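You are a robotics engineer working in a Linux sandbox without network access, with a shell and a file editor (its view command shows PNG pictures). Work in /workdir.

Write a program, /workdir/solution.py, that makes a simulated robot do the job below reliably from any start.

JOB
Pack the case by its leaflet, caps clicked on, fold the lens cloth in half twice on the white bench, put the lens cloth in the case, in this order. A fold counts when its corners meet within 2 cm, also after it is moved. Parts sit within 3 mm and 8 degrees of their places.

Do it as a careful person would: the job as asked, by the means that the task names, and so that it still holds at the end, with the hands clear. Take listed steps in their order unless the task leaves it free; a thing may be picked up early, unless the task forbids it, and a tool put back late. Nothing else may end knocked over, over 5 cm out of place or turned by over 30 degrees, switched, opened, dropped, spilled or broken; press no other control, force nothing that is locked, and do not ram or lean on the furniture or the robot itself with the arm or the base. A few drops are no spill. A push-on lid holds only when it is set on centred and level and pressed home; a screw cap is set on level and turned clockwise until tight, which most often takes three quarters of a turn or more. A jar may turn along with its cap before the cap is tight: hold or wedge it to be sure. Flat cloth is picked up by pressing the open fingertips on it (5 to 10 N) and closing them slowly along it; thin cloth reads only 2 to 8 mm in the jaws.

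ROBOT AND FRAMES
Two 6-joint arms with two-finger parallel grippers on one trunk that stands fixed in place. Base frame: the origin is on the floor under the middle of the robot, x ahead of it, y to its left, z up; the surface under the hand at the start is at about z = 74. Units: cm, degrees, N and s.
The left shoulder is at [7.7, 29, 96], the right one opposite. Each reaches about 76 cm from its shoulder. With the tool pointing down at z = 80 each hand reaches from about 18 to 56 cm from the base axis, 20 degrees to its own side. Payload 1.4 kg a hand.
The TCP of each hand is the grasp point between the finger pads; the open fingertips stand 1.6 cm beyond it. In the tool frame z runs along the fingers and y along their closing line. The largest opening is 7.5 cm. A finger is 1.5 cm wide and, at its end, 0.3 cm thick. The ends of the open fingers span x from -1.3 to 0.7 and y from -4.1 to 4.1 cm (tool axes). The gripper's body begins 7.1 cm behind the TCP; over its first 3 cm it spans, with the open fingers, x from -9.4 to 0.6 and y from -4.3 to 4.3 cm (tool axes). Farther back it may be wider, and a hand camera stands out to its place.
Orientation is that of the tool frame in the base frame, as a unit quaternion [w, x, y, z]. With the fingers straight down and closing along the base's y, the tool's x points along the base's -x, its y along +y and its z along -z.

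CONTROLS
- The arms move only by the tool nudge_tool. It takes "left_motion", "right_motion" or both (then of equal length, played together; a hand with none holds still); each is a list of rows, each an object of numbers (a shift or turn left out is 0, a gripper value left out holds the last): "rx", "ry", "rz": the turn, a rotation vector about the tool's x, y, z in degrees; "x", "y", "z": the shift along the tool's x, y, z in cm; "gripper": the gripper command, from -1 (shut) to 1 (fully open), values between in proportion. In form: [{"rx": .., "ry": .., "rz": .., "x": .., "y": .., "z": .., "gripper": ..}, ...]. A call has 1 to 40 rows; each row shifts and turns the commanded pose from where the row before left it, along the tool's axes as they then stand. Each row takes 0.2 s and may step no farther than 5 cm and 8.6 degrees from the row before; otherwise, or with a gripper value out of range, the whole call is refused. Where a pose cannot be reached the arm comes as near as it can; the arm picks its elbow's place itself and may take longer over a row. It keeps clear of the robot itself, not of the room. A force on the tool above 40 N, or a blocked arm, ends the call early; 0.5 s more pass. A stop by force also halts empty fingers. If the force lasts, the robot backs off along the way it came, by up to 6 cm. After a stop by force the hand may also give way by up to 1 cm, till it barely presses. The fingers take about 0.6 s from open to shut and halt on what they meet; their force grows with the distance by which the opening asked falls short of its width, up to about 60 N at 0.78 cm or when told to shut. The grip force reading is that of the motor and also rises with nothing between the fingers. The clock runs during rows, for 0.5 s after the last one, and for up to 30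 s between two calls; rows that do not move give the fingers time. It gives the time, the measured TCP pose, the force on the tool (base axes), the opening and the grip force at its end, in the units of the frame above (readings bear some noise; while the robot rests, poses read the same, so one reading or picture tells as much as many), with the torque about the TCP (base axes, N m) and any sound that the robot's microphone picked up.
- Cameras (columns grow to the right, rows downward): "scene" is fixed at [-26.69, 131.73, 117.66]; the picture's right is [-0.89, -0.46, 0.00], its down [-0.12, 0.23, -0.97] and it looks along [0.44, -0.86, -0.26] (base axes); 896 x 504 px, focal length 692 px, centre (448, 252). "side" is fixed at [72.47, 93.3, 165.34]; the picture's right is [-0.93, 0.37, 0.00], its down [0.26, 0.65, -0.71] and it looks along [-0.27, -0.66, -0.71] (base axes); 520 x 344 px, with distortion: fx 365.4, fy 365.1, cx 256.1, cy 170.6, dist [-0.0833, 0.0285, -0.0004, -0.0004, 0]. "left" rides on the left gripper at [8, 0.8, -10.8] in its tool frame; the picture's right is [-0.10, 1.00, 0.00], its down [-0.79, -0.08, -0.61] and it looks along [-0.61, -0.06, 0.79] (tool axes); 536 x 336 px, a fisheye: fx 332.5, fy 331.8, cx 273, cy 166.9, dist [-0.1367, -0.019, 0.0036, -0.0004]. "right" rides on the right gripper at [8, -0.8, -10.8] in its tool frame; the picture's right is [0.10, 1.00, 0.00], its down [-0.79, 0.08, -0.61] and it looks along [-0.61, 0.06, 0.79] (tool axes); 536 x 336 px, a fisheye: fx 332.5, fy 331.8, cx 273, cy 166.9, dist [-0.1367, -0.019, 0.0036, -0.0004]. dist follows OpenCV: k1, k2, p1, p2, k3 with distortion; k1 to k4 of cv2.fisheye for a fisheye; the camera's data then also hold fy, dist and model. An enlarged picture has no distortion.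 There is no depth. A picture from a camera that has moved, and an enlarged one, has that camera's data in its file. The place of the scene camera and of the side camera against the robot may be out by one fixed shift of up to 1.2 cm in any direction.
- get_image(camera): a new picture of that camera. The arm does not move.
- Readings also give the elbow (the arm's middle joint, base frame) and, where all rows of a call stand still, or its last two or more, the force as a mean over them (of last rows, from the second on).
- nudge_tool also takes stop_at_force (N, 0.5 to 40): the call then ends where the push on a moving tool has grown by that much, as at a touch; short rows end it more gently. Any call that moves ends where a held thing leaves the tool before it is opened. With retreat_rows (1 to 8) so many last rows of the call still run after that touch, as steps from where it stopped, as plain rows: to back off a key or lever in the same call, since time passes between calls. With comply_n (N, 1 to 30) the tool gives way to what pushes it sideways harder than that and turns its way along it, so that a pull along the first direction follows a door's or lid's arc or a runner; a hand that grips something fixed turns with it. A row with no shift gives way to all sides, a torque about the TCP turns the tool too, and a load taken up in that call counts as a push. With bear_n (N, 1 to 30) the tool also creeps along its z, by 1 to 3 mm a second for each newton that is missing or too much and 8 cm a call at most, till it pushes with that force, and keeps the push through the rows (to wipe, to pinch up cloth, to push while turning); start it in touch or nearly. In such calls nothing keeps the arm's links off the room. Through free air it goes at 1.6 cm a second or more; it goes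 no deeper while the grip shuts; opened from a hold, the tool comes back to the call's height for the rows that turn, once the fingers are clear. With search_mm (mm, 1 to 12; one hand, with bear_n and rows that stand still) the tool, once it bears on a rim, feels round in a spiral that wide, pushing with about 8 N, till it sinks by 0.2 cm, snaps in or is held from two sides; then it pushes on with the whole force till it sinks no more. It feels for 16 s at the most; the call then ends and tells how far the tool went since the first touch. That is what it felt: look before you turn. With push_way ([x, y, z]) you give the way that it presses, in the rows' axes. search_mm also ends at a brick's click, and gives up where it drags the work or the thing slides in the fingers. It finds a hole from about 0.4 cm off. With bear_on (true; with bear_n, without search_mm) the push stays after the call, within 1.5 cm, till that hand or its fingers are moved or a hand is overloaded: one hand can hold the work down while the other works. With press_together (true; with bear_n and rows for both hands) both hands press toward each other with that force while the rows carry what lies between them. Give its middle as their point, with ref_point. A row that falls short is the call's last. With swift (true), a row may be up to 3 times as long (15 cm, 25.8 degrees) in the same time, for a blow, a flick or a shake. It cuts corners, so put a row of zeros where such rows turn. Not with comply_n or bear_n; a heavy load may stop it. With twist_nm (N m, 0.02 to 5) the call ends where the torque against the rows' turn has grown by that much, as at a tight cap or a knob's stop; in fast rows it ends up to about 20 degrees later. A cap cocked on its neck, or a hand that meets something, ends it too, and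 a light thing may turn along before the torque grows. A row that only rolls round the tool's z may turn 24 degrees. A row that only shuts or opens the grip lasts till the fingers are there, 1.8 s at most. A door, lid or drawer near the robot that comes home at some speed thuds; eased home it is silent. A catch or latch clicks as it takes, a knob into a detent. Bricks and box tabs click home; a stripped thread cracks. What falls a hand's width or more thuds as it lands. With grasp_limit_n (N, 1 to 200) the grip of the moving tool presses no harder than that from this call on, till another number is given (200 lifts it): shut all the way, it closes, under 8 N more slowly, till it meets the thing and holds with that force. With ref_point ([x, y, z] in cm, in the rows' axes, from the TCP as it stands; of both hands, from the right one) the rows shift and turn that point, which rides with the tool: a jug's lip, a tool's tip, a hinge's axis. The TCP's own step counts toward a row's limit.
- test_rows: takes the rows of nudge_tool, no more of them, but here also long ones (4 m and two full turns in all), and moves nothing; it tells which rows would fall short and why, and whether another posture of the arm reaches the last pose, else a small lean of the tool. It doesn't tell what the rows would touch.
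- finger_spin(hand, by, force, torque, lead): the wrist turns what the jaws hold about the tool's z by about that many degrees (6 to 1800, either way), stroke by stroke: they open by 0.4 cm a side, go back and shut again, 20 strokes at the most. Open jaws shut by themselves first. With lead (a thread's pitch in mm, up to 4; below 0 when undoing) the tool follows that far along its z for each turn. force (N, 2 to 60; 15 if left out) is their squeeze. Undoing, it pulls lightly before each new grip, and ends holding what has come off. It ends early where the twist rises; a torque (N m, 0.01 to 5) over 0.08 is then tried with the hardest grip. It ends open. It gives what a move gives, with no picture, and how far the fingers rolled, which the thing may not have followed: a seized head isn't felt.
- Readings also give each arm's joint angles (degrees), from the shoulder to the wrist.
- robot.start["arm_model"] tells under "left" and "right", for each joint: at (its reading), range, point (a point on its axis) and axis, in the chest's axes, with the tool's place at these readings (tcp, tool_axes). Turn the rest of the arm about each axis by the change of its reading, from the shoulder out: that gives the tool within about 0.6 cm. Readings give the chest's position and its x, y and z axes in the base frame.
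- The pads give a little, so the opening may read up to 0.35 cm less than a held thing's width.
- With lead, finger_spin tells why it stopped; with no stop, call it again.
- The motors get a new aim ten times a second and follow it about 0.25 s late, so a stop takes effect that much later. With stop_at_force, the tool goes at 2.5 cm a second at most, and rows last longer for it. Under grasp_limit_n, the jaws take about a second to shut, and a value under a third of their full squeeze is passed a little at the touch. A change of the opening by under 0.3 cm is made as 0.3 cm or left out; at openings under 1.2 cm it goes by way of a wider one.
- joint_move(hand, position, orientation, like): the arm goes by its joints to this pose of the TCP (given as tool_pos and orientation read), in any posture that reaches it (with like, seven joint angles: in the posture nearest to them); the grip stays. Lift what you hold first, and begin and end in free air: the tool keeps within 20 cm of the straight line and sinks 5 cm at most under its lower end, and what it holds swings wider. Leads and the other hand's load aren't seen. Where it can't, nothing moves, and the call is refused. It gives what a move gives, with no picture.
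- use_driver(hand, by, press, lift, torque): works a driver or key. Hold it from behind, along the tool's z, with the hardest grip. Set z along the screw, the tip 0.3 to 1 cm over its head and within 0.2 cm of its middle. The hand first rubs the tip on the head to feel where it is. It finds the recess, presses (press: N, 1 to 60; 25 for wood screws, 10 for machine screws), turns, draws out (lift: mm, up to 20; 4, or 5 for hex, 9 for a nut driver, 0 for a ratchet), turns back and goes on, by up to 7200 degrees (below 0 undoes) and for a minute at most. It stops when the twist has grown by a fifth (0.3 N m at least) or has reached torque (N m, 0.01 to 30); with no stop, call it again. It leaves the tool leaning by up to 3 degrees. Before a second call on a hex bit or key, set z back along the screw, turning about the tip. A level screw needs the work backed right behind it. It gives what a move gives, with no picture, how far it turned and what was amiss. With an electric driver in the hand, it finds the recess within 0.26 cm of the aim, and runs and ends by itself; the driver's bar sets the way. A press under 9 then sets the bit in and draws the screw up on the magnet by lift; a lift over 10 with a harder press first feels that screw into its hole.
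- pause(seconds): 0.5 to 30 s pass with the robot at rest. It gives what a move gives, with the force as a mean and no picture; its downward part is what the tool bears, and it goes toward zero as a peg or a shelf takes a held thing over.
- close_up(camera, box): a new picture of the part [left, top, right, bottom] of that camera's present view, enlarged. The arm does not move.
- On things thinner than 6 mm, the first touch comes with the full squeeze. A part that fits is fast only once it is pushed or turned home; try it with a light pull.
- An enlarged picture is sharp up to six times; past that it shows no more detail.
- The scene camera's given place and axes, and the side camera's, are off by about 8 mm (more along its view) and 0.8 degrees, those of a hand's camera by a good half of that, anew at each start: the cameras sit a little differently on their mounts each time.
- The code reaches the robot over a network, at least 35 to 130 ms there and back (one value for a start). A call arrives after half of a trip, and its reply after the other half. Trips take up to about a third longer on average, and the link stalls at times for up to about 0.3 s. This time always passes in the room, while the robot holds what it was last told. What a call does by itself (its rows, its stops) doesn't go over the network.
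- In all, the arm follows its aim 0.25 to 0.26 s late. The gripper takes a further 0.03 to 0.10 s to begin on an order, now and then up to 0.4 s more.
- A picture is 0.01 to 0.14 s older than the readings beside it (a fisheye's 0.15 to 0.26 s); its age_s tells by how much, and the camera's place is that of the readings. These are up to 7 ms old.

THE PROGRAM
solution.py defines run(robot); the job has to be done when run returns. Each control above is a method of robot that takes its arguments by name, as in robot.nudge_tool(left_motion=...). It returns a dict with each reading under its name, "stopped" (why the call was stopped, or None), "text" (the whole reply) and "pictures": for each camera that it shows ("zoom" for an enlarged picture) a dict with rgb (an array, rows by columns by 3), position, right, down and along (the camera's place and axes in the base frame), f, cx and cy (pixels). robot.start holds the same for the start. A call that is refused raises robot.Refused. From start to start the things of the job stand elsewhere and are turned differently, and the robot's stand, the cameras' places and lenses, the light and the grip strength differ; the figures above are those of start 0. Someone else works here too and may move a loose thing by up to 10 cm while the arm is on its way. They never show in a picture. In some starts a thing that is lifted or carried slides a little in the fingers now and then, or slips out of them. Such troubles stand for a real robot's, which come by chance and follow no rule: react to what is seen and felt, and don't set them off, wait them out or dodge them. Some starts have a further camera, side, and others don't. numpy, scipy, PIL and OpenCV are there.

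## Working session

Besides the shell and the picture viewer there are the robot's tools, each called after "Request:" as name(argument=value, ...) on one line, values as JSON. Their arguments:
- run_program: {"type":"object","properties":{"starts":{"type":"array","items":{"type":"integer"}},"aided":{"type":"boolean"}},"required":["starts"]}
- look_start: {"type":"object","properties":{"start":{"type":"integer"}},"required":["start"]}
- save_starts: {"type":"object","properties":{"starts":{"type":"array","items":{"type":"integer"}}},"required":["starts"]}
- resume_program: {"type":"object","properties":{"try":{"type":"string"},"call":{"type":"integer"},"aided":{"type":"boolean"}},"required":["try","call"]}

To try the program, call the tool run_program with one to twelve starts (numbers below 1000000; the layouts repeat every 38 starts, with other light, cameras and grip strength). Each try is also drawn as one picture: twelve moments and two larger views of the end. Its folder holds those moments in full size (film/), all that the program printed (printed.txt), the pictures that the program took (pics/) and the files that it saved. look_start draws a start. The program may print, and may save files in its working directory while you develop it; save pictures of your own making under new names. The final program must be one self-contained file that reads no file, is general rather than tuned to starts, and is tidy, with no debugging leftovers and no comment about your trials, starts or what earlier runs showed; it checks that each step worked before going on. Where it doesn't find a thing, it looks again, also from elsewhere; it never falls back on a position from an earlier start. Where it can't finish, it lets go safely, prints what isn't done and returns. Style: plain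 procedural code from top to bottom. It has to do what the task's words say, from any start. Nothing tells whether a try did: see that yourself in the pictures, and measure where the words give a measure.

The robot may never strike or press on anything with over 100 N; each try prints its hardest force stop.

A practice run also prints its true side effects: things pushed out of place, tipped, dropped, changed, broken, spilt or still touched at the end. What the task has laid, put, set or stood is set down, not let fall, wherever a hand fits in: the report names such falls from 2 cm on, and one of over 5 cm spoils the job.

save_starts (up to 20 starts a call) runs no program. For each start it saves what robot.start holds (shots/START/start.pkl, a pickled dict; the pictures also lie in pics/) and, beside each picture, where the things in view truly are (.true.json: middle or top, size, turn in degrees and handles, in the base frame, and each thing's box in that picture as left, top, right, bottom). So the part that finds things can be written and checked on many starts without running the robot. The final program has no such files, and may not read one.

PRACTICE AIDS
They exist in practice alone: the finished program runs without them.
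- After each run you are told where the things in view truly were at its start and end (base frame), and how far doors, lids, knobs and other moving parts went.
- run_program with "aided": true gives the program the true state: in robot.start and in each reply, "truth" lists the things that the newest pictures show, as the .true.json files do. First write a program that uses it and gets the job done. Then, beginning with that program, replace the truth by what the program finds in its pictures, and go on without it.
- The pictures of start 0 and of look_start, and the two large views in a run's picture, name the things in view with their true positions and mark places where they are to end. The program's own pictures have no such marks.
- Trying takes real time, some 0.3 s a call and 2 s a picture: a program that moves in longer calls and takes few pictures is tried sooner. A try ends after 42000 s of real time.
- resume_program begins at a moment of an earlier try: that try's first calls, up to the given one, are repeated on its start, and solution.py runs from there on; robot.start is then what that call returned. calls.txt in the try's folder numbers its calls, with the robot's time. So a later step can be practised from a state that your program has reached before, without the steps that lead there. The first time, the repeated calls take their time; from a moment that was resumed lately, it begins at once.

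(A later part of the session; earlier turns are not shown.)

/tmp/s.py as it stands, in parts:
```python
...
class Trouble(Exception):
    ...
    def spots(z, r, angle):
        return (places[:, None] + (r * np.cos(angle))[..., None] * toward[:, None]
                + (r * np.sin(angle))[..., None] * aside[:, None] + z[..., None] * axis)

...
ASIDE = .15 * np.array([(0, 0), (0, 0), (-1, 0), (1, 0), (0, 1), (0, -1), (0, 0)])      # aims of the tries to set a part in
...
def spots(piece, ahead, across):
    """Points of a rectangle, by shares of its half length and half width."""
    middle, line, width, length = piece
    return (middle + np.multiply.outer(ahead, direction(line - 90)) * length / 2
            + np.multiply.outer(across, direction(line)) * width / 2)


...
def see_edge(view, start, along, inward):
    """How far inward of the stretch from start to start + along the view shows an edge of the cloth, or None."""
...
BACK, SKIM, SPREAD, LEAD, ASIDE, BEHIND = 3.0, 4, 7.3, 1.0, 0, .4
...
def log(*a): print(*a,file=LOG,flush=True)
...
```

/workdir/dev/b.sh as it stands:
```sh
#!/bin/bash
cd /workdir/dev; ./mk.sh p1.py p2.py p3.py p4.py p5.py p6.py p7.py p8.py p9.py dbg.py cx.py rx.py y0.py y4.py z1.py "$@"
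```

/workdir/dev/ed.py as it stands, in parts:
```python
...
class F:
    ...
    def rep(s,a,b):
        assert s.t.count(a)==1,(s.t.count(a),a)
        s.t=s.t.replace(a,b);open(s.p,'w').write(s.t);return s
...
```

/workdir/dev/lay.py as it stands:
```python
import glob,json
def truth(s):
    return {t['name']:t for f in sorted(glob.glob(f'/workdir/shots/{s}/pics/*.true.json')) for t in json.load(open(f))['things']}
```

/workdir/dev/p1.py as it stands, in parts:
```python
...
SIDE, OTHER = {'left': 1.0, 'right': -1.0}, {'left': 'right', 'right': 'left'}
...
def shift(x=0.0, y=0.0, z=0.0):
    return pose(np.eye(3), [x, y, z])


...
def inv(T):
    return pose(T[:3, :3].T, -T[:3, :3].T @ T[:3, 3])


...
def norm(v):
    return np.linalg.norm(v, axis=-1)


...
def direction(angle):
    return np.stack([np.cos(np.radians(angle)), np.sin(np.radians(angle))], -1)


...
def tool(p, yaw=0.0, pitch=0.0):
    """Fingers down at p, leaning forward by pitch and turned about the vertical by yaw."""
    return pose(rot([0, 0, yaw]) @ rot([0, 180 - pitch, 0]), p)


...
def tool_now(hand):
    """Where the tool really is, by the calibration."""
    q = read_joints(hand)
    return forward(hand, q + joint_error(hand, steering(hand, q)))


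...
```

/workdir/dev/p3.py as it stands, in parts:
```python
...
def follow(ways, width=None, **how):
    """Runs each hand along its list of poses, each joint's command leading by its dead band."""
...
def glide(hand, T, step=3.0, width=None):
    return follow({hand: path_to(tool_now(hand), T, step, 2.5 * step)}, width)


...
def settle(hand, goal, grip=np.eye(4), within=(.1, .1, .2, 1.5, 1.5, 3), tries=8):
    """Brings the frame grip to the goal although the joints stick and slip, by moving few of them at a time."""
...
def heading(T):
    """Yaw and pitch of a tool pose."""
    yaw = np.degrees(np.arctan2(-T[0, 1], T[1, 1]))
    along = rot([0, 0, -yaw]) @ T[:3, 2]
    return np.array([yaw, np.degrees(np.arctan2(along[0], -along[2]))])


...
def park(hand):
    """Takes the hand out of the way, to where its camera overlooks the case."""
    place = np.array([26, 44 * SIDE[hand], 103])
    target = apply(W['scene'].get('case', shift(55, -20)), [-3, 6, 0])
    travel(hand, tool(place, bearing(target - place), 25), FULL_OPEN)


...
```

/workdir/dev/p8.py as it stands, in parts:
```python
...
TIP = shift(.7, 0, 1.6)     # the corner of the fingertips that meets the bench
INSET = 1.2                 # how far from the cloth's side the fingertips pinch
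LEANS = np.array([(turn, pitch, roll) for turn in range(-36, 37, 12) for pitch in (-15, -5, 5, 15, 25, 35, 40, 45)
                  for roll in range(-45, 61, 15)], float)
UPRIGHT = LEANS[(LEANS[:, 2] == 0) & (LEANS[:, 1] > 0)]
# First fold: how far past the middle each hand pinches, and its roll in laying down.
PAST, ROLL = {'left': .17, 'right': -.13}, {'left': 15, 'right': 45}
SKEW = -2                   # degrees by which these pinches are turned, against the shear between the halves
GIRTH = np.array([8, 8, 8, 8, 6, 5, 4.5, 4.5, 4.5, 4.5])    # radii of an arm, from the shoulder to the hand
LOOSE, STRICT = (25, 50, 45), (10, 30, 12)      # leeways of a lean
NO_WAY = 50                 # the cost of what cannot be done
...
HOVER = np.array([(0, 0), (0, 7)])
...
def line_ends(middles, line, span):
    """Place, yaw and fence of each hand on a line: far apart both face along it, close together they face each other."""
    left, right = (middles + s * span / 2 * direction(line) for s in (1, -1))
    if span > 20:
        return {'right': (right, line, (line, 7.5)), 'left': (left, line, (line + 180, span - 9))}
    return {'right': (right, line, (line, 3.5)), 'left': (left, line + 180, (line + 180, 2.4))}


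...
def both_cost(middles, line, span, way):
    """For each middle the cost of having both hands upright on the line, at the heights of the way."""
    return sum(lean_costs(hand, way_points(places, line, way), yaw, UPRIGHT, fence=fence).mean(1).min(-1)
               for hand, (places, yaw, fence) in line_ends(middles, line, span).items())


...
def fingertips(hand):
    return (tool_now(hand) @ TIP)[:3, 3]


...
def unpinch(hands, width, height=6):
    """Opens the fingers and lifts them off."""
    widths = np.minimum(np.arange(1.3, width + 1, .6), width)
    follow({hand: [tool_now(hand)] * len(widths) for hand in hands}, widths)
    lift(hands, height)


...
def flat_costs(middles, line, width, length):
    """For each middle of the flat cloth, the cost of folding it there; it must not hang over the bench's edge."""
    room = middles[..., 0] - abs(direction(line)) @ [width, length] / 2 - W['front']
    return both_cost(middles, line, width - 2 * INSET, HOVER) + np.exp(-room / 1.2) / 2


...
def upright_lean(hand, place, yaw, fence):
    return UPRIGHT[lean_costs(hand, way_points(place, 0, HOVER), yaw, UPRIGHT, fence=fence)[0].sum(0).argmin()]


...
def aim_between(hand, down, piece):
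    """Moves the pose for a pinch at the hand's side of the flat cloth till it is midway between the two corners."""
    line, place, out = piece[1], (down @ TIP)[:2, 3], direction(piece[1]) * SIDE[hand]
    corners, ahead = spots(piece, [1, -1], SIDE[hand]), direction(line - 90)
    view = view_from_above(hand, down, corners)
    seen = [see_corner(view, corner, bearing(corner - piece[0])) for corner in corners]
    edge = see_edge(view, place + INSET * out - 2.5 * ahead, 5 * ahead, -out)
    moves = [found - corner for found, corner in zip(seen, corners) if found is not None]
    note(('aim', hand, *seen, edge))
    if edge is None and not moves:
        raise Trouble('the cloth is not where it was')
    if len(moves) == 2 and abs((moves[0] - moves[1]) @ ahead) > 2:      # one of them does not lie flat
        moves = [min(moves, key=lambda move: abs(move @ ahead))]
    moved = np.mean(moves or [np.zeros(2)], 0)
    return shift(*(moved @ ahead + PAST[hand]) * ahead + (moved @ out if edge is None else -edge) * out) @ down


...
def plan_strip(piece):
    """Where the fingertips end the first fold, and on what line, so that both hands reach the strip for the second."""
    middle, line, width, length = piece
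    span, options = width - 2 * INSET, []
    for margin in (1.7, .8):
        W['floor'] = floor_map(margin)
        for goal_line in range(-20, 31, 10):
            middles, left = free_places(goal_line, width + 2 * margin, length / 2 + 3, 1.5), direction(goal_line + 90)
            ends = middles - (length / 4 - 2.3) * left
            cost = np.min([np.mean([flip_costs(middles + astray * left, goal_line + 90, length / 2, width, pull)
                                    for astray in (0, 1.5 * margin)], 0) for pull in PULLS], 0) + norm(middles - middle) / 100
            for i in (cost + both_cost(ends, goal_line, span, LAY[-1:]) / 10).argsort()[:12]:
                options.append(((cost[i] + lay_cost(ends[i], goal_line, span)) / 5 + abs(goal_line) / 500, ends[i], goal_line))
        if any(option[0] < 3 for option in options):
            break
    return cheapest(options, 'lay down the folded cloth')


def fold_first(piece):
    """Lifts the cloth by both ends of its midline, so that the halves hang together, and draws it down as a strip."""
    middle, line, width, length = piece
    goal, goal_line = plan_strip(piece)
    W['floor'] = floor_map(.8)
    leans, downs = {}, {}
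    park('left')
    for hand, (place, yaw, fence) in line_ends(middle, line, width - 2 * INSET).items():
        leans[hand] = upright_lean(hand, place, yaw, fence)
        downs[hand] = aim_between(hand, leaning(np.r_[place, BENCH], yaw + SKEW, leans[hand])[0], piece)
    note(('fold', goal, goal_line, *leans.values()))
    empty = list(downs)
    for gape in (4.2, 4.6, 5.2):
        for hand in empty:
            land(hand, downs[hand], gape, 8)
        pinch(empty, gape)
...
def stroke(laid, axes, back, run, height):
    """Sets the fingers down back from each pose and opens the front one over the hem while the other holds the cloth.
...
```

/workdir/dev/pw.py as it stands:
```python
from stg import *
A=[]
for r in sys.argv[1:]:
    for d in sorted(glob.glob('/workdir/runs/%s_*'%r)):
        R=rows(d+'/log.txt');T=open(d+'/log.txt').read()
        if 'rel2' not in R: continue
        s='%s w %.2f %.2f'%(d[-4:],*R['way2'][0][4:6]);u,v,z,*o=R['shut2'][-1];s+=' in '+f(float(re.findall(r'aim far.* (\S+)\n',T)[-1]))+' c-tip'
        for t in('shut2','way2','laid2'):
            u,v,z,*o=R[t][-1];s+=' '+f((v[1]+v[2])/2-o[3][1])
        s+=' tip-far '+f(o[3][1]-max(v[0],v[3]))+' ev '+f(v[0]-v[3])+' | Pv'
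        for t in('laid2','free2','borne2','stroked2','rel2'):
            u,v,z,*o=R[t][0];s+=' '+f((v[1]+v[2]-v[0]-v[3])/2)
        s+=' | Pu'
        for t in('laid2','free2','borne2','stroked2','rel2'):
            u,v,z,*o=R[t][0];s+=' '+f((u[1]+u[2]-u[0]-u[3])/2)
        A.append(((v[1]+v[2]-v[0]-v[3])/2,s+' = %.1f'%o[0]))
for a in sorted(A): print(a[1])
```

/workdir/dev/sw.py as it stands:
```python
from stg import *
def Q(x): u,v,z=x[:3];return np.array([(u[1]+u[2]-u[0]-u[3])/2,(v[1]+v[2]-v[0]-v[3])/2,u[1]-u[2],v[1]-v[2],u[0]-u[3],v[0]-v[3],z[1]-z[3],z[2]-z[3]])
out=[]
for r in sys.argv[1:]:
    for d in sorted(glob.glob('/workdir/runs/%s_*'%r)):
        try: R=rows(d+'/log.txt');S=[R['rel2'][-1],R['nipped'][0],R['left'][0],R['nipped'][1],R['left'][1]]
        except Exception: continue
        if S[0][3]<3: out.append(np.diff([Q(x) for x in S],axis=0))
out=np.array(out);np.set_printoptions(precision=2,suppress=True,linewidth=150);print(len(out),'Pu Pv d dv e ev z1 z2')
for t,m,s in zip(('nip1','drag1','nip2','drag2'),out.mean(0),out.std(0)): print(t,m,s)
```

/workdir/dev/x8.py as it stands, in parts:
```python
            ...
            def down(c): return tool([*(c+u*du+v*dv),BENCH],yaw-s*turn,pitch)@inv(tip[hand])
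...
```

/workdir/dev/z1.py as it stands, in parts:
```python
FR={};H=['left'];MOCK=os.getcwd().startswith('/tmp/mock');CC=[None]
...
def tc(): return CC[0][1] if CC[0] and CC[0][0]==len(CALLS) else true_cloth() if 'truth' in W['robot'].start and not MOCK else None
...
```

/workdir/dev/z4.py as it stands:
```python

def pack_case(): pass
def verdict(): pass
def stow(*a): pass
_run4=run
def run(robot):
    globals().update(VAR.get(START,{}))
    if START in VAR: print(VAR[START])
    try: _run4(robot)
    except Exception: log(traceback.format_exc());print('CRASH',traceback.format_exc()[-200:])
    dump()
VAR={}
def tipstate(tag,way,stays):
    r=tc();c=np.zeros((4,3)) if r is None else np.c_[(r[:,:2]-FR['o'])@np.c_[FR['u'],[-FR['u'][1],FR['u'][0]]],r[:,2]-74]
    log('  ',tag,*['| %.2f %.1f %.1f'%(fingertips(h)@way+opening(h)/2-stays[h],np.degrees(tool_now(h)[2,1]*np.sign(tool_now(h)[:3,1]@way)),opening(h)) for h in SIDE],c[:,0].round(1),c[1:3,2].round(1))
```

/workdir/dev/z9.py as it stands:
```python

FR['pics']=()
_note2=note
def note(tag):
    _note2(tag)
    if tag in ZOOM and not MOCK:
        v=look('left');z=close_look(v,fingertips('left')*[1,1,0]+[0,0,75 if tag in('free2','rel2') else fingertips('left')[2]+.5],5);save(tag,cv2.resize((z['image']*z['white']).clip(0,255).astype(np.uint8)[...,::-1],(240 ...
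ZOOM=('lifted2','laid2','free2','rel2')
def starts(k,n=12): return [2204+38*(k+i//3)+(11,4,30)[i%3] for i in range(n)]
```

```bash
cd /workdir/dev; python3 - <<'E'
from ed import *
f=F('p8.py')
f.rep("INSET = 1.2                 # how far from the cloth's side the fingertips pinch\n","")
f.rep("""# First fold: how far past the middle each hand pinches, and its roll in laying down.
PAST, ROLL = {'left': .17, 'right': -.13}, {'left': 15, 'right': 45}""","""# First fold: how far from the cloth's side and past its middle each hand pinches, and its roll in laying down.
INSET, PAST, ROLL = {'left': .65, 'right': 1.2}, {'left': .07, 'right': -.13}, {'left': 15, 'right': 45}""")
f.rep("both_cost(middles, line, width - 2 * INSET, HOVER)","both_cost(middles, line, width - sum(INSET.values()), HOVER)")
f.rep("span, options = width - 2 * INSET, []","span, options = width - sum(INSET.values()), []")
f.rep("line_ends(middle, line, width - 2 * INSET).items()","line_ends(middle, line, width - sum(INSET.values())).items()")
f.rep("""    corners, ahead = spots(piece, [1, -1], SIDE[hand]), direction(line - 90)
""","""    corners, side, ahead = spots(piece, [1, -1], SIDE[hand]), spots(piece, 0, SIDE[hand]), direction(line - 90)
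""")
f.rep("see_edge(view, place + INSET * out - 2.5 * ahead","see_edge(view, side - 2.5 * ahead")
f.rep("""    return shift(*(moved @ ahead + PAST[hand]) * ahead + (moved @ out if edge is None else -edge) * out) @ down""","""    outward = (moved @ out if edge is None else -edge) - INSET[hand]
    return shift(*side - place + (moved @ ahead + PAST[hand]) * ahead + outward * out) @ down""")
E
cat ed.py; grep -n INSET p8.py; python3 pw.py 109 110 112 | cut -c1-170
```

```text
import sys
class F:
    def __init__(s,p): s.p='/workdir/dev/'+p;s.t=open(s.p).read()
    def rep(s,a,b):
        assert s.t.count(a)==1,(s.t.count(a),a)
        s.t=s.t.replace(a,b);open(s.p,'w').write(s.t);return s
    def fn(s,name,new):
        a=s.t.index('def %s('%name);b=s.t.find('\n\n\n',a);b=len(s.t) if b<0 else b
        s.t=s.t[:a]+new.strip('\n')+(s.t[b:] or '\n');open(s.p,'w').write(s.t)
    def add(s,new): s.t=s.t.rstrip('\n')+'\n\n\n'+new.strip('\n')+'\n\n\n';open(s.p,'w').write(s.t)
8:INSET, PAST, ROLL = {'left': .65, 'right': 1.2}, {'left': .07, 'right': -.13}, {'left': 15, 'right': 45}
241:    return both_cost(middles, line, width - sum(INSET.values()), HOVER) + np.exp(-room / 1.2) / 2
302:    outward = (moved @ out if edge is None else -edge) - INSET[hand]
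327:    span, options = width - sum(INSET.values()), []
349:    for hand, (place, yaw, fence) in line_ends(middle, line, width - sum(INSET.values())).items():
3453 w 0.23 0.16 in +3.0 c-tip +.9 +.9 +0.9 tip-far -2.5 ev +1.3 | Pv -.9 -1.4 -1.1 -1.0 -.9 | Pu -2.6 -.1 +.2 +1.3 +1.1 = 2.1
3449 w 0.25 0.25 in +2.9 c-tip +1.8 +1.6 +1.8 tip-far -3.0 ev +.7 | Pv -.9 -.9 -.8 -.8 -.8 | Pu -2.7 +.2 +.2 +1.6 +1.3 = 2.3
3279 w 0.21 0.24 in +3.1 c-tip +1.5 +1.7 +1.5 tip-far -2.8 ev +.4 | Pv -1.1 -.8 -.5 -.5 -.6 | Pu -2.4 -.3 -.0 +.5 +.5 = 1.7
3545 w 0.22 0.40 in +2.9 c-tip +1.4 +1.4 +1.4 tip-far -2.3 ev +.4 | Pv -.8 -.6 -.6 -.5 -.6 | Pu -2.7 -.3 -.3 +.5 +.8 = 1.7
3425 w 0.51 0.37 in +3.1 c-tip +1.3 +1.2 +1.4 tip-far -2.2 ev +.5 | Pv -.6 -.6 -.5 -.4 -.4 | Pu -3.1 -.4 -.4 +.4 +.4 = 1.8
3444 w 0.44 0.36 in +2.7 c-tip +2.2 +2.5 +2.5 tip-far -3.5 ev +.7 | Pv -.7 -.5 -.3 -.3 -.4 | Pu -3.0 -.0 -.1 +.6 +.5 = 1.6
3203 w 0.42 0.42 in +3.1 c-tip +1.8 +1.9 +2.0 tip-far -2.7 ev +.3 | Pv -.5 -.2 -.2 -.1 -.2 | Pu -3.0 -.5 -.5 +.4 +.4 = 1.8
3621 w 0.43 0.39 in +3.1 c-tip +2.0 +2.0 +2.0 tip-far -2.7 ev +.4 | Pv -.5 -.2 -.2 -.0 -.2 | Pu -2.5 -.2 -.2 +.5 +.8 = 1.7
3272 w 0.39 0.40 in +2.9 c-tip +1.4 +1.5 +1.6 tip-far -2.5 ev +.6 | Pv -.6 -.4 -.4 -.1 -.2 | Pu -3.3 -.5 -.5 +.5 +.3 = 1.4
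3317 w 0.20 0.40 in +2.8 c-tip +1.9 +1.9 +1.9 tip-far -2.5 ev +.3 | Pv -.5 -.2 -.2 +.0 -.1 | Pu -2.5 -.0 -.0 +.6 +.4 = 1.9
3441 w 0.49 0.24 in +3.0 c-tip +1.9 +1.9 +1.9 tip-far -2.7 ev +.8 | Pv -.5 -.3 -.2 -.1 -.1 | Pu -3.1 -.6 -.6 +.3 +.3 = 1.5
3222 w 0.36 0.25 in +3.0 c-tip +1.8 +2.0 +2.0 tip-far -2.1 ev +.2 | Pv +.0 +.0 +.1 +.1 -.0 | Pu -3.1 -.4 -.4 +.7 +.5 = 1.3
3431 w 0.36 0.42 in +3.1 c-tip +1.6 +1.5 +1.7 tip-far -2.4 ev +.6 | Pv -.4 +.1 +.2 +.1 +.0 | Pu -3.2 -.9 -.9 +.2 +.1 = 1.3
3576 w 0.26 0.24 in +3.0 c-tip +1.1 +1.1 +1.3 tip-far -2.6 ev +.6 | Pv -1.0 -.4 -.4 -.1 +.0 | Pu -3.1 +.2 +.3 +.7 +.8 = 1.4
3507 w 0.45 0.26 in +3.0 c-tip +1.4 +1.3 +1.3 tip-far -2.3 ev +.8 | Pv -.6 -.0 +.0 +.2 +.1 | Pu -3.2 -.5 -.5 +.2 +.4 = 1.7
3500 w 0.22 0.40 in +2.8 c-tip +1.8 +1.9 +1.8 tip-far -2.3 ev +.5 | Pv -.2 +.0 +.2 +.3 +.2 | Pu -2.6 -.1 +.2 +.9 +.8 = 2.3
3234 w 0.18 0.37 in +3.0 c-tip +1.4 +1.5 +1.3 tip-far -2.6 ev +1.3 | Pv -.6 -.1 -.1 +.2 +.2 | Pu -2.7 +.1 +.1 +.6 +.6 = 1.9
3448 w 0.45 0.45 in +2.8 c-tip +1.9 +2.1 +2.0 tip-far -2.3 ev +.6 | Pv +.0 +.2 +.2 +.3 +.2 | Pu -2.8 -.6 -.8 +.2 +.1 = 1.6
3526 w 0.47 0.36 in +2.8 c-tip +1.9 +2.1 +2.0 tip-far -2.6 ev +.6 | Pv -.3 +.2 +.2 +.3 +.3 | Pu -3.3 -.1 -.0 +.8 +.6 = 1.8
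3420 w 0.94 0.23 in +2.8 c-tip +2.4 +2.5 +2.2 tip-far -2.6 ev -.1 | Pv -.4 -.0 +.0 +.4 +.4 | Pu -3.1 -.5 -.6 +.1 +.1 = 1.3
3564 w 0.25 0.34 in +2.9 c-tip +1.8 +2.0 +1.8 tip-far -2.2 ev +.5 | Pv -.1 +.1 +.3 +.4 +.4 | Pu -3.6 -1.5 -.9 +.0 +.0 = 1.6
3583 w 0.22 0.41 in +2.6 c-tip +1.4 +1.5 +1.5 tip-far -1.8 ev +.3 | Pv -.2 +.4 +.4 +.5 +.4 | Pu -2.5 -.7 -.7 +.1 +.0 = 1.7
3260 w 0.43 0.40 in +2.8 c-tip +1.9 +2.1 +1.9 tip-far -2.3 ev +.2 | Pv -.3 +.1 +.3 +.3 +.4 | Pu -3.3 -.5 -.6 +.3 +.2 = 1.5
3430 w 0.27 0.41 in +2.8 c-tip +1.2 +1.3 +1.2 tip-far -2.1 ev +.8 | Pv -.5 -.1 -.0 +.5 +.4 | Pu -2.4 -3.9 -3.8 +1.0 +.8 = 2.3
3298 w 0.45 0.41 in +3.0 c-tip +2.1 +2.1 +2.0 tip-far -2.8 ev +.5 | Pv -.5 -.0 +.2 +.4 +.4 | Pu -3.3 -.4 -.4 +.6 +.2 = 1.6
3336 w 0.40 0.43 in +2.9 c-tip +1.8 +1.9 +1.9 tip-far -2.1 ev -.1 | Pv -.1 +.0 +.3 +.4 +.4 | Pu -3.5 -1.1 -1.0 -.0 -.2 = 1.5
3196 w 0.43 0.40 in +2.9 c-tip +2.6 +2.5 +2.5 tip-far -3.0 ev +1.2 | Pv +.1 +.4 +.6 +.6 +.6 | Pu -3.4 -.6 -.5 +.1 +.0 = 2.0
3424 w 0.42 0.38 in +2.9 c-tip +1.5 +1.6 +1.8 tip-far -2.5 ev +.9 | Pv -.3 +.5 +.5 +.6 +.6 | Pu -2.8 -.2 -.2 +.7 +.5 = 2.0
3241 w 0.44 0.26 in +3.1 c-tip +1.8 +1.9 +1.9 tip-far -2.3 ev +.8 | Pv +.0 +.4 +.4 +.6 +.6 | Pu -3.0 -.8 -1.0 -.1 -.1 = 1.8
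3538 w 0.49 0.39 in +2.7 c-tip +2.1 +2.2 +2.3 tip-far -2.7 ev +.6 | Pv -.1 +.5 +.6 +.8 +.7 | Pu -2.8 -.8 -.9 -.0 -.0 = 1.7
3310 w 0.22 0.21 in +3.1 c-tip +1.4 +1.3 +1.4 tip-far -3.0 ev +2.3 | Pv -.5 +.4 +.3 +.9 +.9 | Pu -3.8 -1.3 -.7 -.1 -.1 = 2.6
3640 w 0.27 0.27 in +2.8 c-tip +1.9 +2.1 +1.9 tip-far -1.9 ev +.1 | Pv +.0 +.1 +.4 +1.2 +1.1 | Pu -3.4 -1.2 -1.1 -.4 +.2 = 1.7
3426 w 0.47 0.43 in +3.0 c-tip +2.8 +2.8 +3.0 tip-far -2.8 ev +1.4 | Pv +.9 +1.2 +1.1 +1.3 +1.3 | Pu -3.1 -.2 -.4 +.4 +.2 = 2.5
3614 w 0.22 0.39 in +3.1 c-tip +.9 +1.0 +1.0 tip-far -2.0 ev +1.7 | Pv -.1 +1.0 +1.0 +1.4 +1.7 | Pu -3.1 -2.5 -2.4 +.2 +.4 = 3.2
3421 w 0.21 0.42 in +2.8 c-tip +1.2 +1.4 +1.1 tip-far -1.9 ev +3.6 | Pv +1.0 +1.8 +1.8 +2.0 +2.1 | Pu -4.3 -.2 -.2 +.2 +.1 = 4.3
3602 w 0.29 0.43 in +2.9 c-tip +2.0 +2.1 +2.0 tip-far -2.4 ev +2.5 | Pv +.8 +1.1 +1.2 +2.3 +2.1 | Pu -3.5 -4.2 -4.0 +.2 +.0 = 3.8
```

```bash
cd /workdir/dev; for r in 094 095 096 103 105 106 110; do echo $r $(grep -l nipped ../runs/${r}_*/log.txt 2>/dev/null| wc -l); done; python3 sw.py 110; for d in ../runs/110_*; do grep -h "^drag " $d/log.txt | sed 's/  */ /g; s/\(\.[0-9]\)[0-9]*/\1/g' | tr '\n' ';'; echo; done; grep -n "LIMITS =" p1.py
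```

```text
094 9
095 9
096 9
103 0
105 0
106 10
110 12
11 Pu Pv d dv e ev z1 z2
nip1 [-0.1   0.05  0.21 -0.13  0.15 -0.19  0.11  0.09] [0.17 0.19 0.11 0.14 0.11 0.07 0.14 0.09]
drag1 [-0.12  0.01  0.11 -0.02 -0.03  0.04 -0.1  -0.05] [0.14 0.12 0.16 0.09 0.06 0.05 0.17 0.1 ]
nip2 [-0.08  0.01  0.03 -0.04  0.02 -0.07  0.03  0.  ] [0.13 0.11 0.09 0.1  0.07 0.09 0.06 0.06]
drag2 [-0.07 -0.33  0.03 -0.05  0.05 -0.13  0.03 -0.05] [0.26 0.21 0.17 0.09 0.17 0.11 0.15 0.12]
drag right [35.3 12.2] 213.6 [33.6 25. ] 30 71;drag right [ 36.4 -31.7] 266.5 [-93.4 15. ] 43 43;
drag right [37.1 18.3] 216.2 [36.2 35. ] 37 71;drag right [ 38.1 -39.0] 284.0 [-75.9 15. ] 34 34;
drag right [33.0 11.0] 246.8 [66.8 25. ] 26 70;drag right [ 33.0 -29.4] 268.2 [-91.7 15. ] 46 46;
drag right [30.6 18.4] 232.7 [52.7 25. ] 31 71;drag right [ 32.2 -32.5] 268.9 [-91.0 15. ] 42 42;
drag right [39.8 11.8] 225.0 [45. 25.] 29 69;drag right [ 42.3 -32.6] 274.2 [-85.7 15. ] 42 42;
drag right [39.2 17.0] 225.0 [45. 35.] 34 69;drag right [ 41.2 -37.4] 257.9 [-102.0 15. ] 38 38;
drag right [35.5 10.1] 222.6 [42.6 25. ] 34 74;drag right [ 30.7 -40.7] 263.8 [-96.1 15. ] 43 43;
drag left [32.5 11.1] 244.2 [-115.7 15. ] 30 74;drag right [ 28.5 -29.9 ] 270.8 [-89.1 15. ] 46 46;
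drag right [28.7 15.2] 229.0 [49.0 15. ] 31 68;drag right [ 31.4 -34.6] 269.0 [-90.9 15. ] 38 38;
drag left [32.5 7.5] 239.5 [-120.4 15. ] 28 75;drag right [ 26.6 -28.5] 266.5 [-93.4 15. ] 49 49;
drag left [25.3 14.2 ] 225.0 [-135. 25.] 27 67;drag right [ 26.2 -26.9] 259.5 [-100.4 5. ] 42 42;
drag right [37.1 11.2] 232.4 [52.4 25. ] 27 73;drag right [ 36.8 -31.2] 271.6 [-88.3 15. ] 47 47;
15:LIMITS = np.array([[-148, 173], [-88, 118], [2, 175], [-88, 88], [2, 178], [-118, 118]], float)
```

```bash
cd /workdir/dev; cat zc.py lg.py; d=$(ls -d ../runs/112_* | head -1); tail -4 $d/solution.py | cut -c1-400; python3 lg.py 112 | cut -c1-150
```

```text
def lg(tag):
    r=tc()
    if r is None: return
    a=FR['u'];u,v,z=r[:,:2]@a,r[:,:2]@[-a[1],a[0]],r[:,2]
    log('LG',tag,*np.round([(u[1]+u[2]-u[0]-u[3])/2,(v[1]+v[2]-v[0]-v[3])/2,u[1]-u[2],v[1]-v[2],u[0]-u[3],v[0]-v[3],z[1]-z[3],z[2]-z[3],norm(r[:,None]-r[None]).max()],2))
_smooth=smooth_hem
def smooth_hem(laid, axes):
    _smooth(laid, axes);lift(SIDE,5);lg('first')
    skim = rot(-4 * np.r_[axes[1], 0]);hand='left';T=laid[hand]
    back = np.r_[(T @ TIP)[:2, 3] - 2.5 * axes[0], BENCH]
    down = pose(skim @ tool(back, *heading(T))[:3, :3], back) @ inv(TIP)
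    start=shift(*-RUN*axes[0],1.6)@down
    glide(hand, shift(z=3) @ start, 1.5, 1.2);glide(hand,start,1.5);settle(hand,start,within=(.15,.15,.3,.7,.7,3))
    glide(hand, shift(z=0) @ down, .4);lg('combed')
    bear_down(hand,4);lg('borne')
    widths = np.arange(1.6, 7.3, .4)
    gather([hand], widths, np.outer((widths - 1.2) / 2 + 1, skim[:, :2] @ axes[0]));lg('second')
def stow(packet, course):
    global GAPE,STAND,TILT
    GAPE,STAND,TILT=4.7,1.5,6
    FR['follow']=0;FR['u']=direction(packet[1]-90);lg('free')
    case=W['scene']['case'];off=90 if GRIP=='loop' else 180
    goal=apply(case,[0,29,0])[:2];piece=packet
    for k in range(2):
        if k and abs(piece[0]-goal).max()<2 and abs(piece[1]-270+off)<8: break
        slide(piece,goal,270-off)
        piece=rectangle(see_cloth(W['active'],(goal,270-off,*piece[2:])),270-off);log('slid',piece,goal)
    FR['u']=direction(piece[1]-90);lg('slid')
    out=direction(piece[1]+off);half=piece[3 if GRIP=='loop' else 2]/2;edge=piece[0]+half*out;hand='right';use(hand)
    place=edge-(GAPE/2-STAND)*out;yaw=piece[1]+off-270
    cost=lean_costs(hand,way_points(place,0,HOVER),yaw,UPRIGHT)[0].sum(0)+(UPRIGHT[:,0]/4)**2
    down=leaning(np.r_[place,BENCH],yaw,UPRIGHT[cost.argmin()])[0];side=direction(yaw)
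    found=see_edge(view_from_above(hand,down,[edge]),edge-2*side,4*side,-out);log('edge',found,heading(down))
    down=shift(*-(found or 0)*out)@down
    empty=scoop({hand:down},-out);lg('gripped');log('w',opening(hand))
    if not MOCK: shot('grip',hand)
    for tag,y,z in (('up',18,3.7),('on',1,3.7),('bay',-10.5,3.7),('out',-36,3.7),('down',-38,1.2)):
        p=apply(case,[0,y,z]);glide(hand,leaning(p,0,[0,heading(down)[1],0])[0],1.5);lg(tag)
    unpinch([hand],4);lg('end')
    if not MOCK: shot('end',hand)
GRIP,RUN='loop',3
ZOOM=()
from stg import *
np.set_printoptions(precision=2,suppress=True,linewidth=170,floatmode='fixed',sign=' ')
def load(*runs):
    out={}
    for r in runs:
        for d in sorted(glob.glob('/workdir/runs/%s_*'%r)):
            L={l.split()[1]:np.array(l.split()[2:],float) for l in open(d+'/log.txt') if l.startswith('LG')}
            L['var']=open(d+'/printed.txt').readline();R=rows(d+'/log.txt');L['w']=R['way2'][0][4] if 'way2' in R else 0;out[d[-4:]]=L
    return out
def steps(D,key,tags):
    A=np.array([[L[t] for t in tags] for L in D.values() if key in L['var'] and all(t in L for t in tags)]);print(key,len(A),'   Pu Pv d dv e ev z1 z2 max')
    for t,x in zip(tags[1:],np.diff(A,axis=1).transpose(1,0,2)): print('%8s'%t,x.mean(0),x.std(0)[:6])
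if __name__=='__main__':
    D=load('112')
    for s,L in D.items(): print(s,L['w'],L['var'][-5:-2],f(*L['first']),'| comb',f(*(L['borne']-L['first'])[[0,2,4]]),'|',f(*L['free']))
    for k in('2.5','4.5'): steps(D,k,['first','combed','borne','second','free'])
    for k in('loop','crease'): steps(D,k,['free','slid','gripped','up','on','bay','out','down','end'])
ZOOM=()

V=[dict(GRIP=g,RUN=r) for g in ('loop','crease') for r in (2.5,4.5)]
VAR=dict(zip(starts(34),[V[i%4] for i in range(12)]))
3500 0.22 4.5 +.7 +.4 +1.7 -1.1 +1.2 +.4 +.1 +1.4 +2.4 | comb +.1 -.1 +.1 | +.8 +.3 +1.6 -1.0 +1.3 +.4 +.1 +1.4 +2.3
3507 0.45 2.5 +.1 +.1 +1.2 -.2 +.7 +.9 +1.2 +1.5 +1.7 | comb +.2 -.2 -.1 | +.5 +.0 +0.9 -.1 +.7 +.9 +1.0 +1.3 +1.7
3526 0.47 2.5 +.5 +.3 +1.0 -.4 +.7 +.6 +1.0 +1.2 +1.8 | comb +.1 -.1 +.0 | +.7 +.3 +.9 -.3 +.8 +.5 +.9 +1.1 +1.8
3538 0.49 2.5 -.1 +.8 +.4 +.0 +.7 +.6 +1.1 +1.3 +1.7 | comb +.1 +.0 +.0 | -.1 +.8 +.2 +.1 +.7 +.6 +1.1 +1.3 +1.6
3545 0.22 4.5 +.4 -.5 +1.2 -1.0 +1.2 +.3 +.4 +1.1 +1.9 | comb +.4 -.7 -.1 | +.8 -.5 +.5 -.6 +1.1 +.3 +.3 +1.0 +1.7
3564 0.25 4.5 -.1 +.4 +1.1 -.4 +.2 +.6 +.9 +1.2 +1.6 | comb +.1 -.1 +.1 | +.1 +.5 +.9 -.5 +.2 +.6 +.9 +1.2 +1.6
3576 0.26 4.5 +.7 -.0 +.7 -.6 +.7 +.5 +.2 +.9 +1.4 | comb +.1 -.3 +.1 | +.8 +.0 +.5 -.6 +.7 +.6 +.2 +.9 +1.4
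3583 0.22 2.5 +.0 +.5 +1.4 -.3 +1.3 +.3 +.2 +1.1 +1.7 | comb +.1 -.2 +.0 | -.0 +.4 +1.5 -.0 +1.3 +.3 +.2 +1.1 +1.7
3602 0.29 2.5 -.1 +2.2 +1.8 +.0 -1.1 +2.6 +1.2 +1.3 +4.0 | comb +.1 -.2 +.2 | +.6 +2.0 +1.5 -.3 -.4 +2.7 +1.2 +1.3 +3.8
3614 0.22 2.5 +.1 +1.6 +2.0 -.7 +.2 +1.8 +.1 +1.4 +3.3 | comb +.1 -.1 +.1 | +.7 +1.7 +1.1 -1.0 +.5 +1.7 +.1 +.8 +3.2
3621 0.43 4.5 +.4 -.1 +.8 -.3 +.8 +.5 +1.2 +1.4 +1.7 | comb +.3 -.4 -.0 | +.7 -.2 +.5 -.1 +.8 +.4 +1.1 +1.5 +1.8
3640 0.27 4.5 -.3 +1.3 +0.9 -.6 +.2 +.2 +.9 +1.1 +2.1 | comb +.4 -.5 +.0 | +.2 +1.1 +.3 -.3 +.2 +.2 +.7 +1.1 +1.8
2.5 6    Pu Pv d dv e ev z1 z2 max
  combed [ 0.12 -0.02 -0.14 -0.01  0.02 -0.04 -0.03 -0.02 -0.04] [ 0.05  0.04  0.06  0.09  0.08  0.08]
   borne [-0.01 -0.00  0.02 -0.00  0.00  0.00  0.00  0.00 -0.01] [ 0.03  0.01  0.06  0.02  0.00  0.00]
  second [ 0.15  0.04 -0.25  0.09 -0.05  0.02 -0.05 -0.35 -0.08] [ 0.17  0.05  0.44  0.12  0.08  0.08]
    free [ 0.05 -0.08  0.08 -0.09  0.20  0.03  0.03  0.22  0.06] [ 0.13  0.07  0.12  0.14  0.29  0.14]
4.5 6    Pu Pv d dv e ev z1 z2 max
  combed [ 0.25 -0.10 -0.38  0.18  0.05 -0.02 -0.07 -0.05 -0.05] [ 0.12  0.06  0.22  0.18  0.06  0.06]
   borne [-0.02 -0.01  0.01 -0.01 -0.01  0.02  0.00  0.00 -0.02] [ 0.04  0.02  0.03  0.01  0.03  0.04]
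  second [ 0.07 -0.01 -0.15  0.07 -0.02 -0.02 -0.03 -0.05 -0.08] [ 0.04  0.05  0.08  0.06  0.07  0.06]
    free [-0.05  0.06  0.14 -0.07 -0.01  0.02  0.03  0.10  0.03] [ 0.09  0.04  0.11  0.08  0.04  0.03]
loop 6    Pu Pv d dv e ev z1 z2 max
    slid [-0.18 -0.06  0.16  0.09  0.02 -0.04 -0.03 -0.05 -0.06] [ 0.07  0.03  0.13  0.10  0.03  0.07]
 gripped [-0.73  0.05  0.97 -0.13 -0.02  0.02  0.00  0.03  0.69] [ 0.44  0.19  0.80  0.25  0.04  0.04]
      up [-0.31 -0.07  0.07 -0.22 -0.21 -0.03 -0.02 -0.00  0.27] [ 0.23  0.12  0.30  0.10  0.26  0.08]
      on [-0.22 -0.02  0.12 -0.05 -0.25 -0.06  0.03  0.13  0.23] [ 0.20  0.18  0.20  0.14  0.16  0.11]
     bay [-0.03 -0.07 -0.08  0.02 -0.05  0.05 -0.00 -0.18 -0.12] [ 0.10  0.08  0.11  0.07  0.05  0.11]
     out [ 0.01 -0.07  0.03  0.01  0.02  0.03  0.07  0.05  0.05] [ 0.05  0.08  0.15  0.06  0.09  0.05]
    down [-0.03  0.01  0.00  0.07 -0.03 -0.02  0.03  0.02 -0.01] [ 0.04  0.03  0.06  0.05  0.05  0.09]
     end [ 0.08  0.00 -0.10 -0.03  0.03  0.00 -0.02 -0.05 -0.09] [ 0.04  0.04  0.13  0.07  0.05  0.00]
crease 6    Pu Pv d dv e ev z1 z2 max
    slid [ 0.07 -0.08 -0.09  0.18  0.01 -0.02 -0.00  0.07 -0.05] [ 0.12  0.08  0.22  0.17  0.05  0.03]
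 gripped [-0.02 -0.11  0.03  0.22  0.05  0.00  0.02  0.03 -0.01] [ 0.04  0.13  0.08  0.23  0.07  0.12]
      up [ 0.06 -0.14 -0.07  0.13 -0.00 -0.02 -0.02 -0.00  0.01] [ 0.08  0.19  0.11  0.07  0.06  0.07]
      on [ 0.24 -0.26 -0.22  0.21  0.05 -0.12  0.00  0.03  0.17] [ 0.17  0.16  0.16  0.17  0.10  0.16]
     bay [ 0.05 -0.10  0.03 -0.02  0.02 -0.05  0.02  0.02  0.10] [ 0.09  0.13  0.08  0.12  0.04  0.05]
     out [ 0.11 -0.10  0.02 -0.00  0.04 -0.07 -0.05 -0.05  0.09] [ 0.04  0.06  0.09  0.08  0.07  0.09]
    down [-0.02  0.03 -0.00  0.10 -0.00  0.03 -0.02  0.02 -0.03] [ 0.08  0.06  0.06  0.12  0.05  0.05]
     end [-0.01  0.07  0.06 -0.10 -0.03  0.03  0.00 -0.02 -0.08] [ 0.04  0.04  0.10  0.13  0.05  0.05]
```

```bash
cd /workdir/dev; python3 - <<'E'
from lay import truth
import numpy as np
for l in range(38):
    T=truth(l);P=[t['centre'] for n,t in T.items() if n in('polish tin','eye loupe','lens brush','dust blower','swab tube','lens cleaner','cleaner cap','swab cap','polish cap')]
    c=T['lens cloth'];k=np.array(c['own_corners']);a=k[0]-k[1]
    print(l,T['blue case']['centre'][:2],'maxy',max(p[1] for p in P),c['centre'][:2],round(np.degrees(np.arctan2(a[1],a[0]))),end=' | ' if l%2==0 else '\n')
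E
```

```text
0 [58.0, -14.5] maxy 13.6 [58.3, 26.6] 99 | 1 [58.0, -9.5] maxy 11.0 [51.8, 36.0] 119
2 [48.0, -14.5] maxy 4.2 [42.8, 28.2] 111 | 3 [53.0, -14.5] maxy 6.8 [47.3, 30.1] 100
4 [53.0, -19.5] maxy -3.0 [47.6, 25.7] 89 | 5 [53.0, -14.5] maxy 7.7 [47.9, 27.9] 93
6 [63.0, -14.5] maxy 15.6 [54.9, 25.3] 95 | 7 [58.0, -29.5] maxy -5.1 [51.3, 12.5] 81
8 [58.0, -9.5] maxy 9.1 [54.9, 33.3] 101 | 9 [58.0, -19.5] maxy -1.0 [46.6, 22.4] 97
10 [63.0, -9.5] maxy 10.6 [61.3, 31.5] 94 | 11 [53.0, -24.5] maxy -5.1 [51.2, 20.3] 80
12 [58.0, -14.5] maxy 14.7 [52.6, 25.4] 101 | 13 [58.0, -9.5] maxy 9.8 [52.8, 34.3] 90
14 [63.0, -14.5] maxy 5.8 [58.0, 28.8] 83 | 15 [58.0, -19.5] maxy 6.1 [58.1, 21.9] 98
16 [53.0, -24.5] maxy -7.1 [44.5, 19.3] 96 | 17 [48.0, -14.5] maxy 12.0 [46.8, 22.6] 95
18 [58.0, -19.5] maxy 9.9 [55.4, 23.5] 96 | 19 [48.0, -19.5] maxy 9.1 [42.9, 20.7] 97
20 [53.0, -19.5] maxy 11.7 [51.4, 20.1] 92 | 21 [48.0, -19.5] maxy 8.3 [46.4, 22.3] 101
22 [53.0, -24.5] maxy -2.5 [45.4, 16.6] 105 | 23 [58.0, -14.5] maxy 7.1 [51.1, 27.5] 75
24 [53.0, -9.5] maxy 18.3 [45.6, 33.9] 96 | 25 [63.0, -14.5] maxy 5.4 [56.1, 26.9] 106
26 [48.0, -29.5] maxy -4.8 [45.2, 15.0] 101 | 27 [53.0, -9.5] maxy 9.9 [48.3, 34.6] 91
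28 [48.0, -24.5] maxy -0.5 [37.3, 14.9] 99 | 29 [48.0, -9.5] maxy 7.2 [44.4, 26.0] 84
30 [53.0, -24.5] maxy -3.3 [46.5, 15.8] 111 | 31 [63.0, -29.5] maxy -5.4 [61.0, 10.7] 94
32 [63.0, -14.5] maxy 5.3 [58.4, 30.7] 88 | 33 [58.0, -24.5] maxy -5.4 [48.3, 18.5] 106
34 [58.0, -19.5] maxy -1.0 [55.3, 21.7] 87 | 35 [53.0, -19.5] maxy 1.8 [53.5, 21.8] 100
36 [53.0, -19.5] maxy 2.9 [47.2, 21.4] 96 | 37 [48.0, -24.5] maxy -4.9 [40.9, 20.4] 76
```

```bash
cd /workdir/dev; python3 - <<'E'
from ed import *
f=F('p8.py')
f.rep("LOOSE, STRICT = (25, 50, 45), (10, 30, 12)      # leeways of a lean","LOOSE, SQUARE, STRICT = (25, 50, 45), (16, 50, 45), (10, 30, 12)       # leeways of a lean")
f.rep("yaw, UPRIGHT, fence=fence).mean(1).min(-1)","yaw, UPRIGHT, fence=fence, leeway=SQUARE).mean(1).min(-1)")
f.rep("yaw, UPRIGHT, fence=fence)[0].sum(0).argmin()]","yaw, UPRIGHT, fence=fence, leeway=SQUARE)[0].sum(0).argmin()]")
f.rep("    park('left')\n    for _ in range(4):","    note(('aim', 'leans', *leans.values()))\n    park('left')\n    for _ in range(4):")
E
cat > zf.py <<'E'

def lg(tag):
    r=tc()
    if r is None: return
    a=FR['u'];u,v,z=r[:,:2]@a,r[:,:2]@[-a[1],a[0]],r[:,2]
    log('LG',tag,*np.round([(u[1]+u[2]-u[0]-u[3])/2,(v[1]+v[2]-v[0]-v[3])/2,u[1]-u[2],v[1]-v[2],u[0]-u[3],v[0]-v[3],z[1]-z[3],z[2]-z[3],norm(r[:,None]-r[None]).max(),u[3]-FR['o']@a,fingertips('left')[2]-FR.get('z0',74)],2))
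_note6=note
def note(tag):
    if tag=='borne2': FR['z0']=fingertips('left')[2]
    if type(tag)==tuple and tag[0]=='stage' and tag[1]=='PACKET': lg('free')
    _note6(tag)
def smooth_hem(laid, axes):
    unpinch(laid, 2, 1.5)
    follow({hand: [shift(z=z) @ tool_now(hand) for z in (.7, 1.4, 2.3, 3.5)] for hand in laid}, 3.5)
    note('free2')
    stroke(laid, axes, 3, 0, .8);lg('first')
    T=laid['left'];p=(T@TIP)[:2,3];z0=FR['z0']
    at=lambda back,z: tool(np.r_[p-back*axes[0]+ASIDE*axes[1],z0+z],*heading(T))@inv(TIP)
    for k in range(4):
        glide('left',at(7.5,3),1.5,CW);settle('left',at(7.5,H0),within=(.3,.3,.25,2,2,3))
        glide('left',at(2.5,H1),.4);lg('c%d'%k)
        glide('left',at(2.5,3),1)
    stroke({'left':T},axes,2.6,0,.8);lg('second')
ZOOM=();H0,H1,CW,ASIDE=1.3,0,1.2,0
E
cat > v.py <<'E'

S=[4218+l for l in (7,9,11,16,22,26,28,31,33,34,37,4)]
V=[dict(H0=1.3,H1=0),dict(H0=.7,H1=.2),dict(H0=.4,H1=-.3)]
VAR={s:V[i%3] for i,s in enumerate(S)}
E
./b.sh z4.py z9.py zf.py v.py; timeout 550 python3 mock.py 11 | tail -2; python3 -c "print([4218+l for l in (7,9,11,16,22,26,28,31,33,34,37,4)])"
```

```text
MOCK 11 done 108 calls 257 s sim 47 s real
[4225, 4227, 4229, 4234, 4240, 4244, 4246, 4249, 4251, 4252, 4255, 4222]
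```

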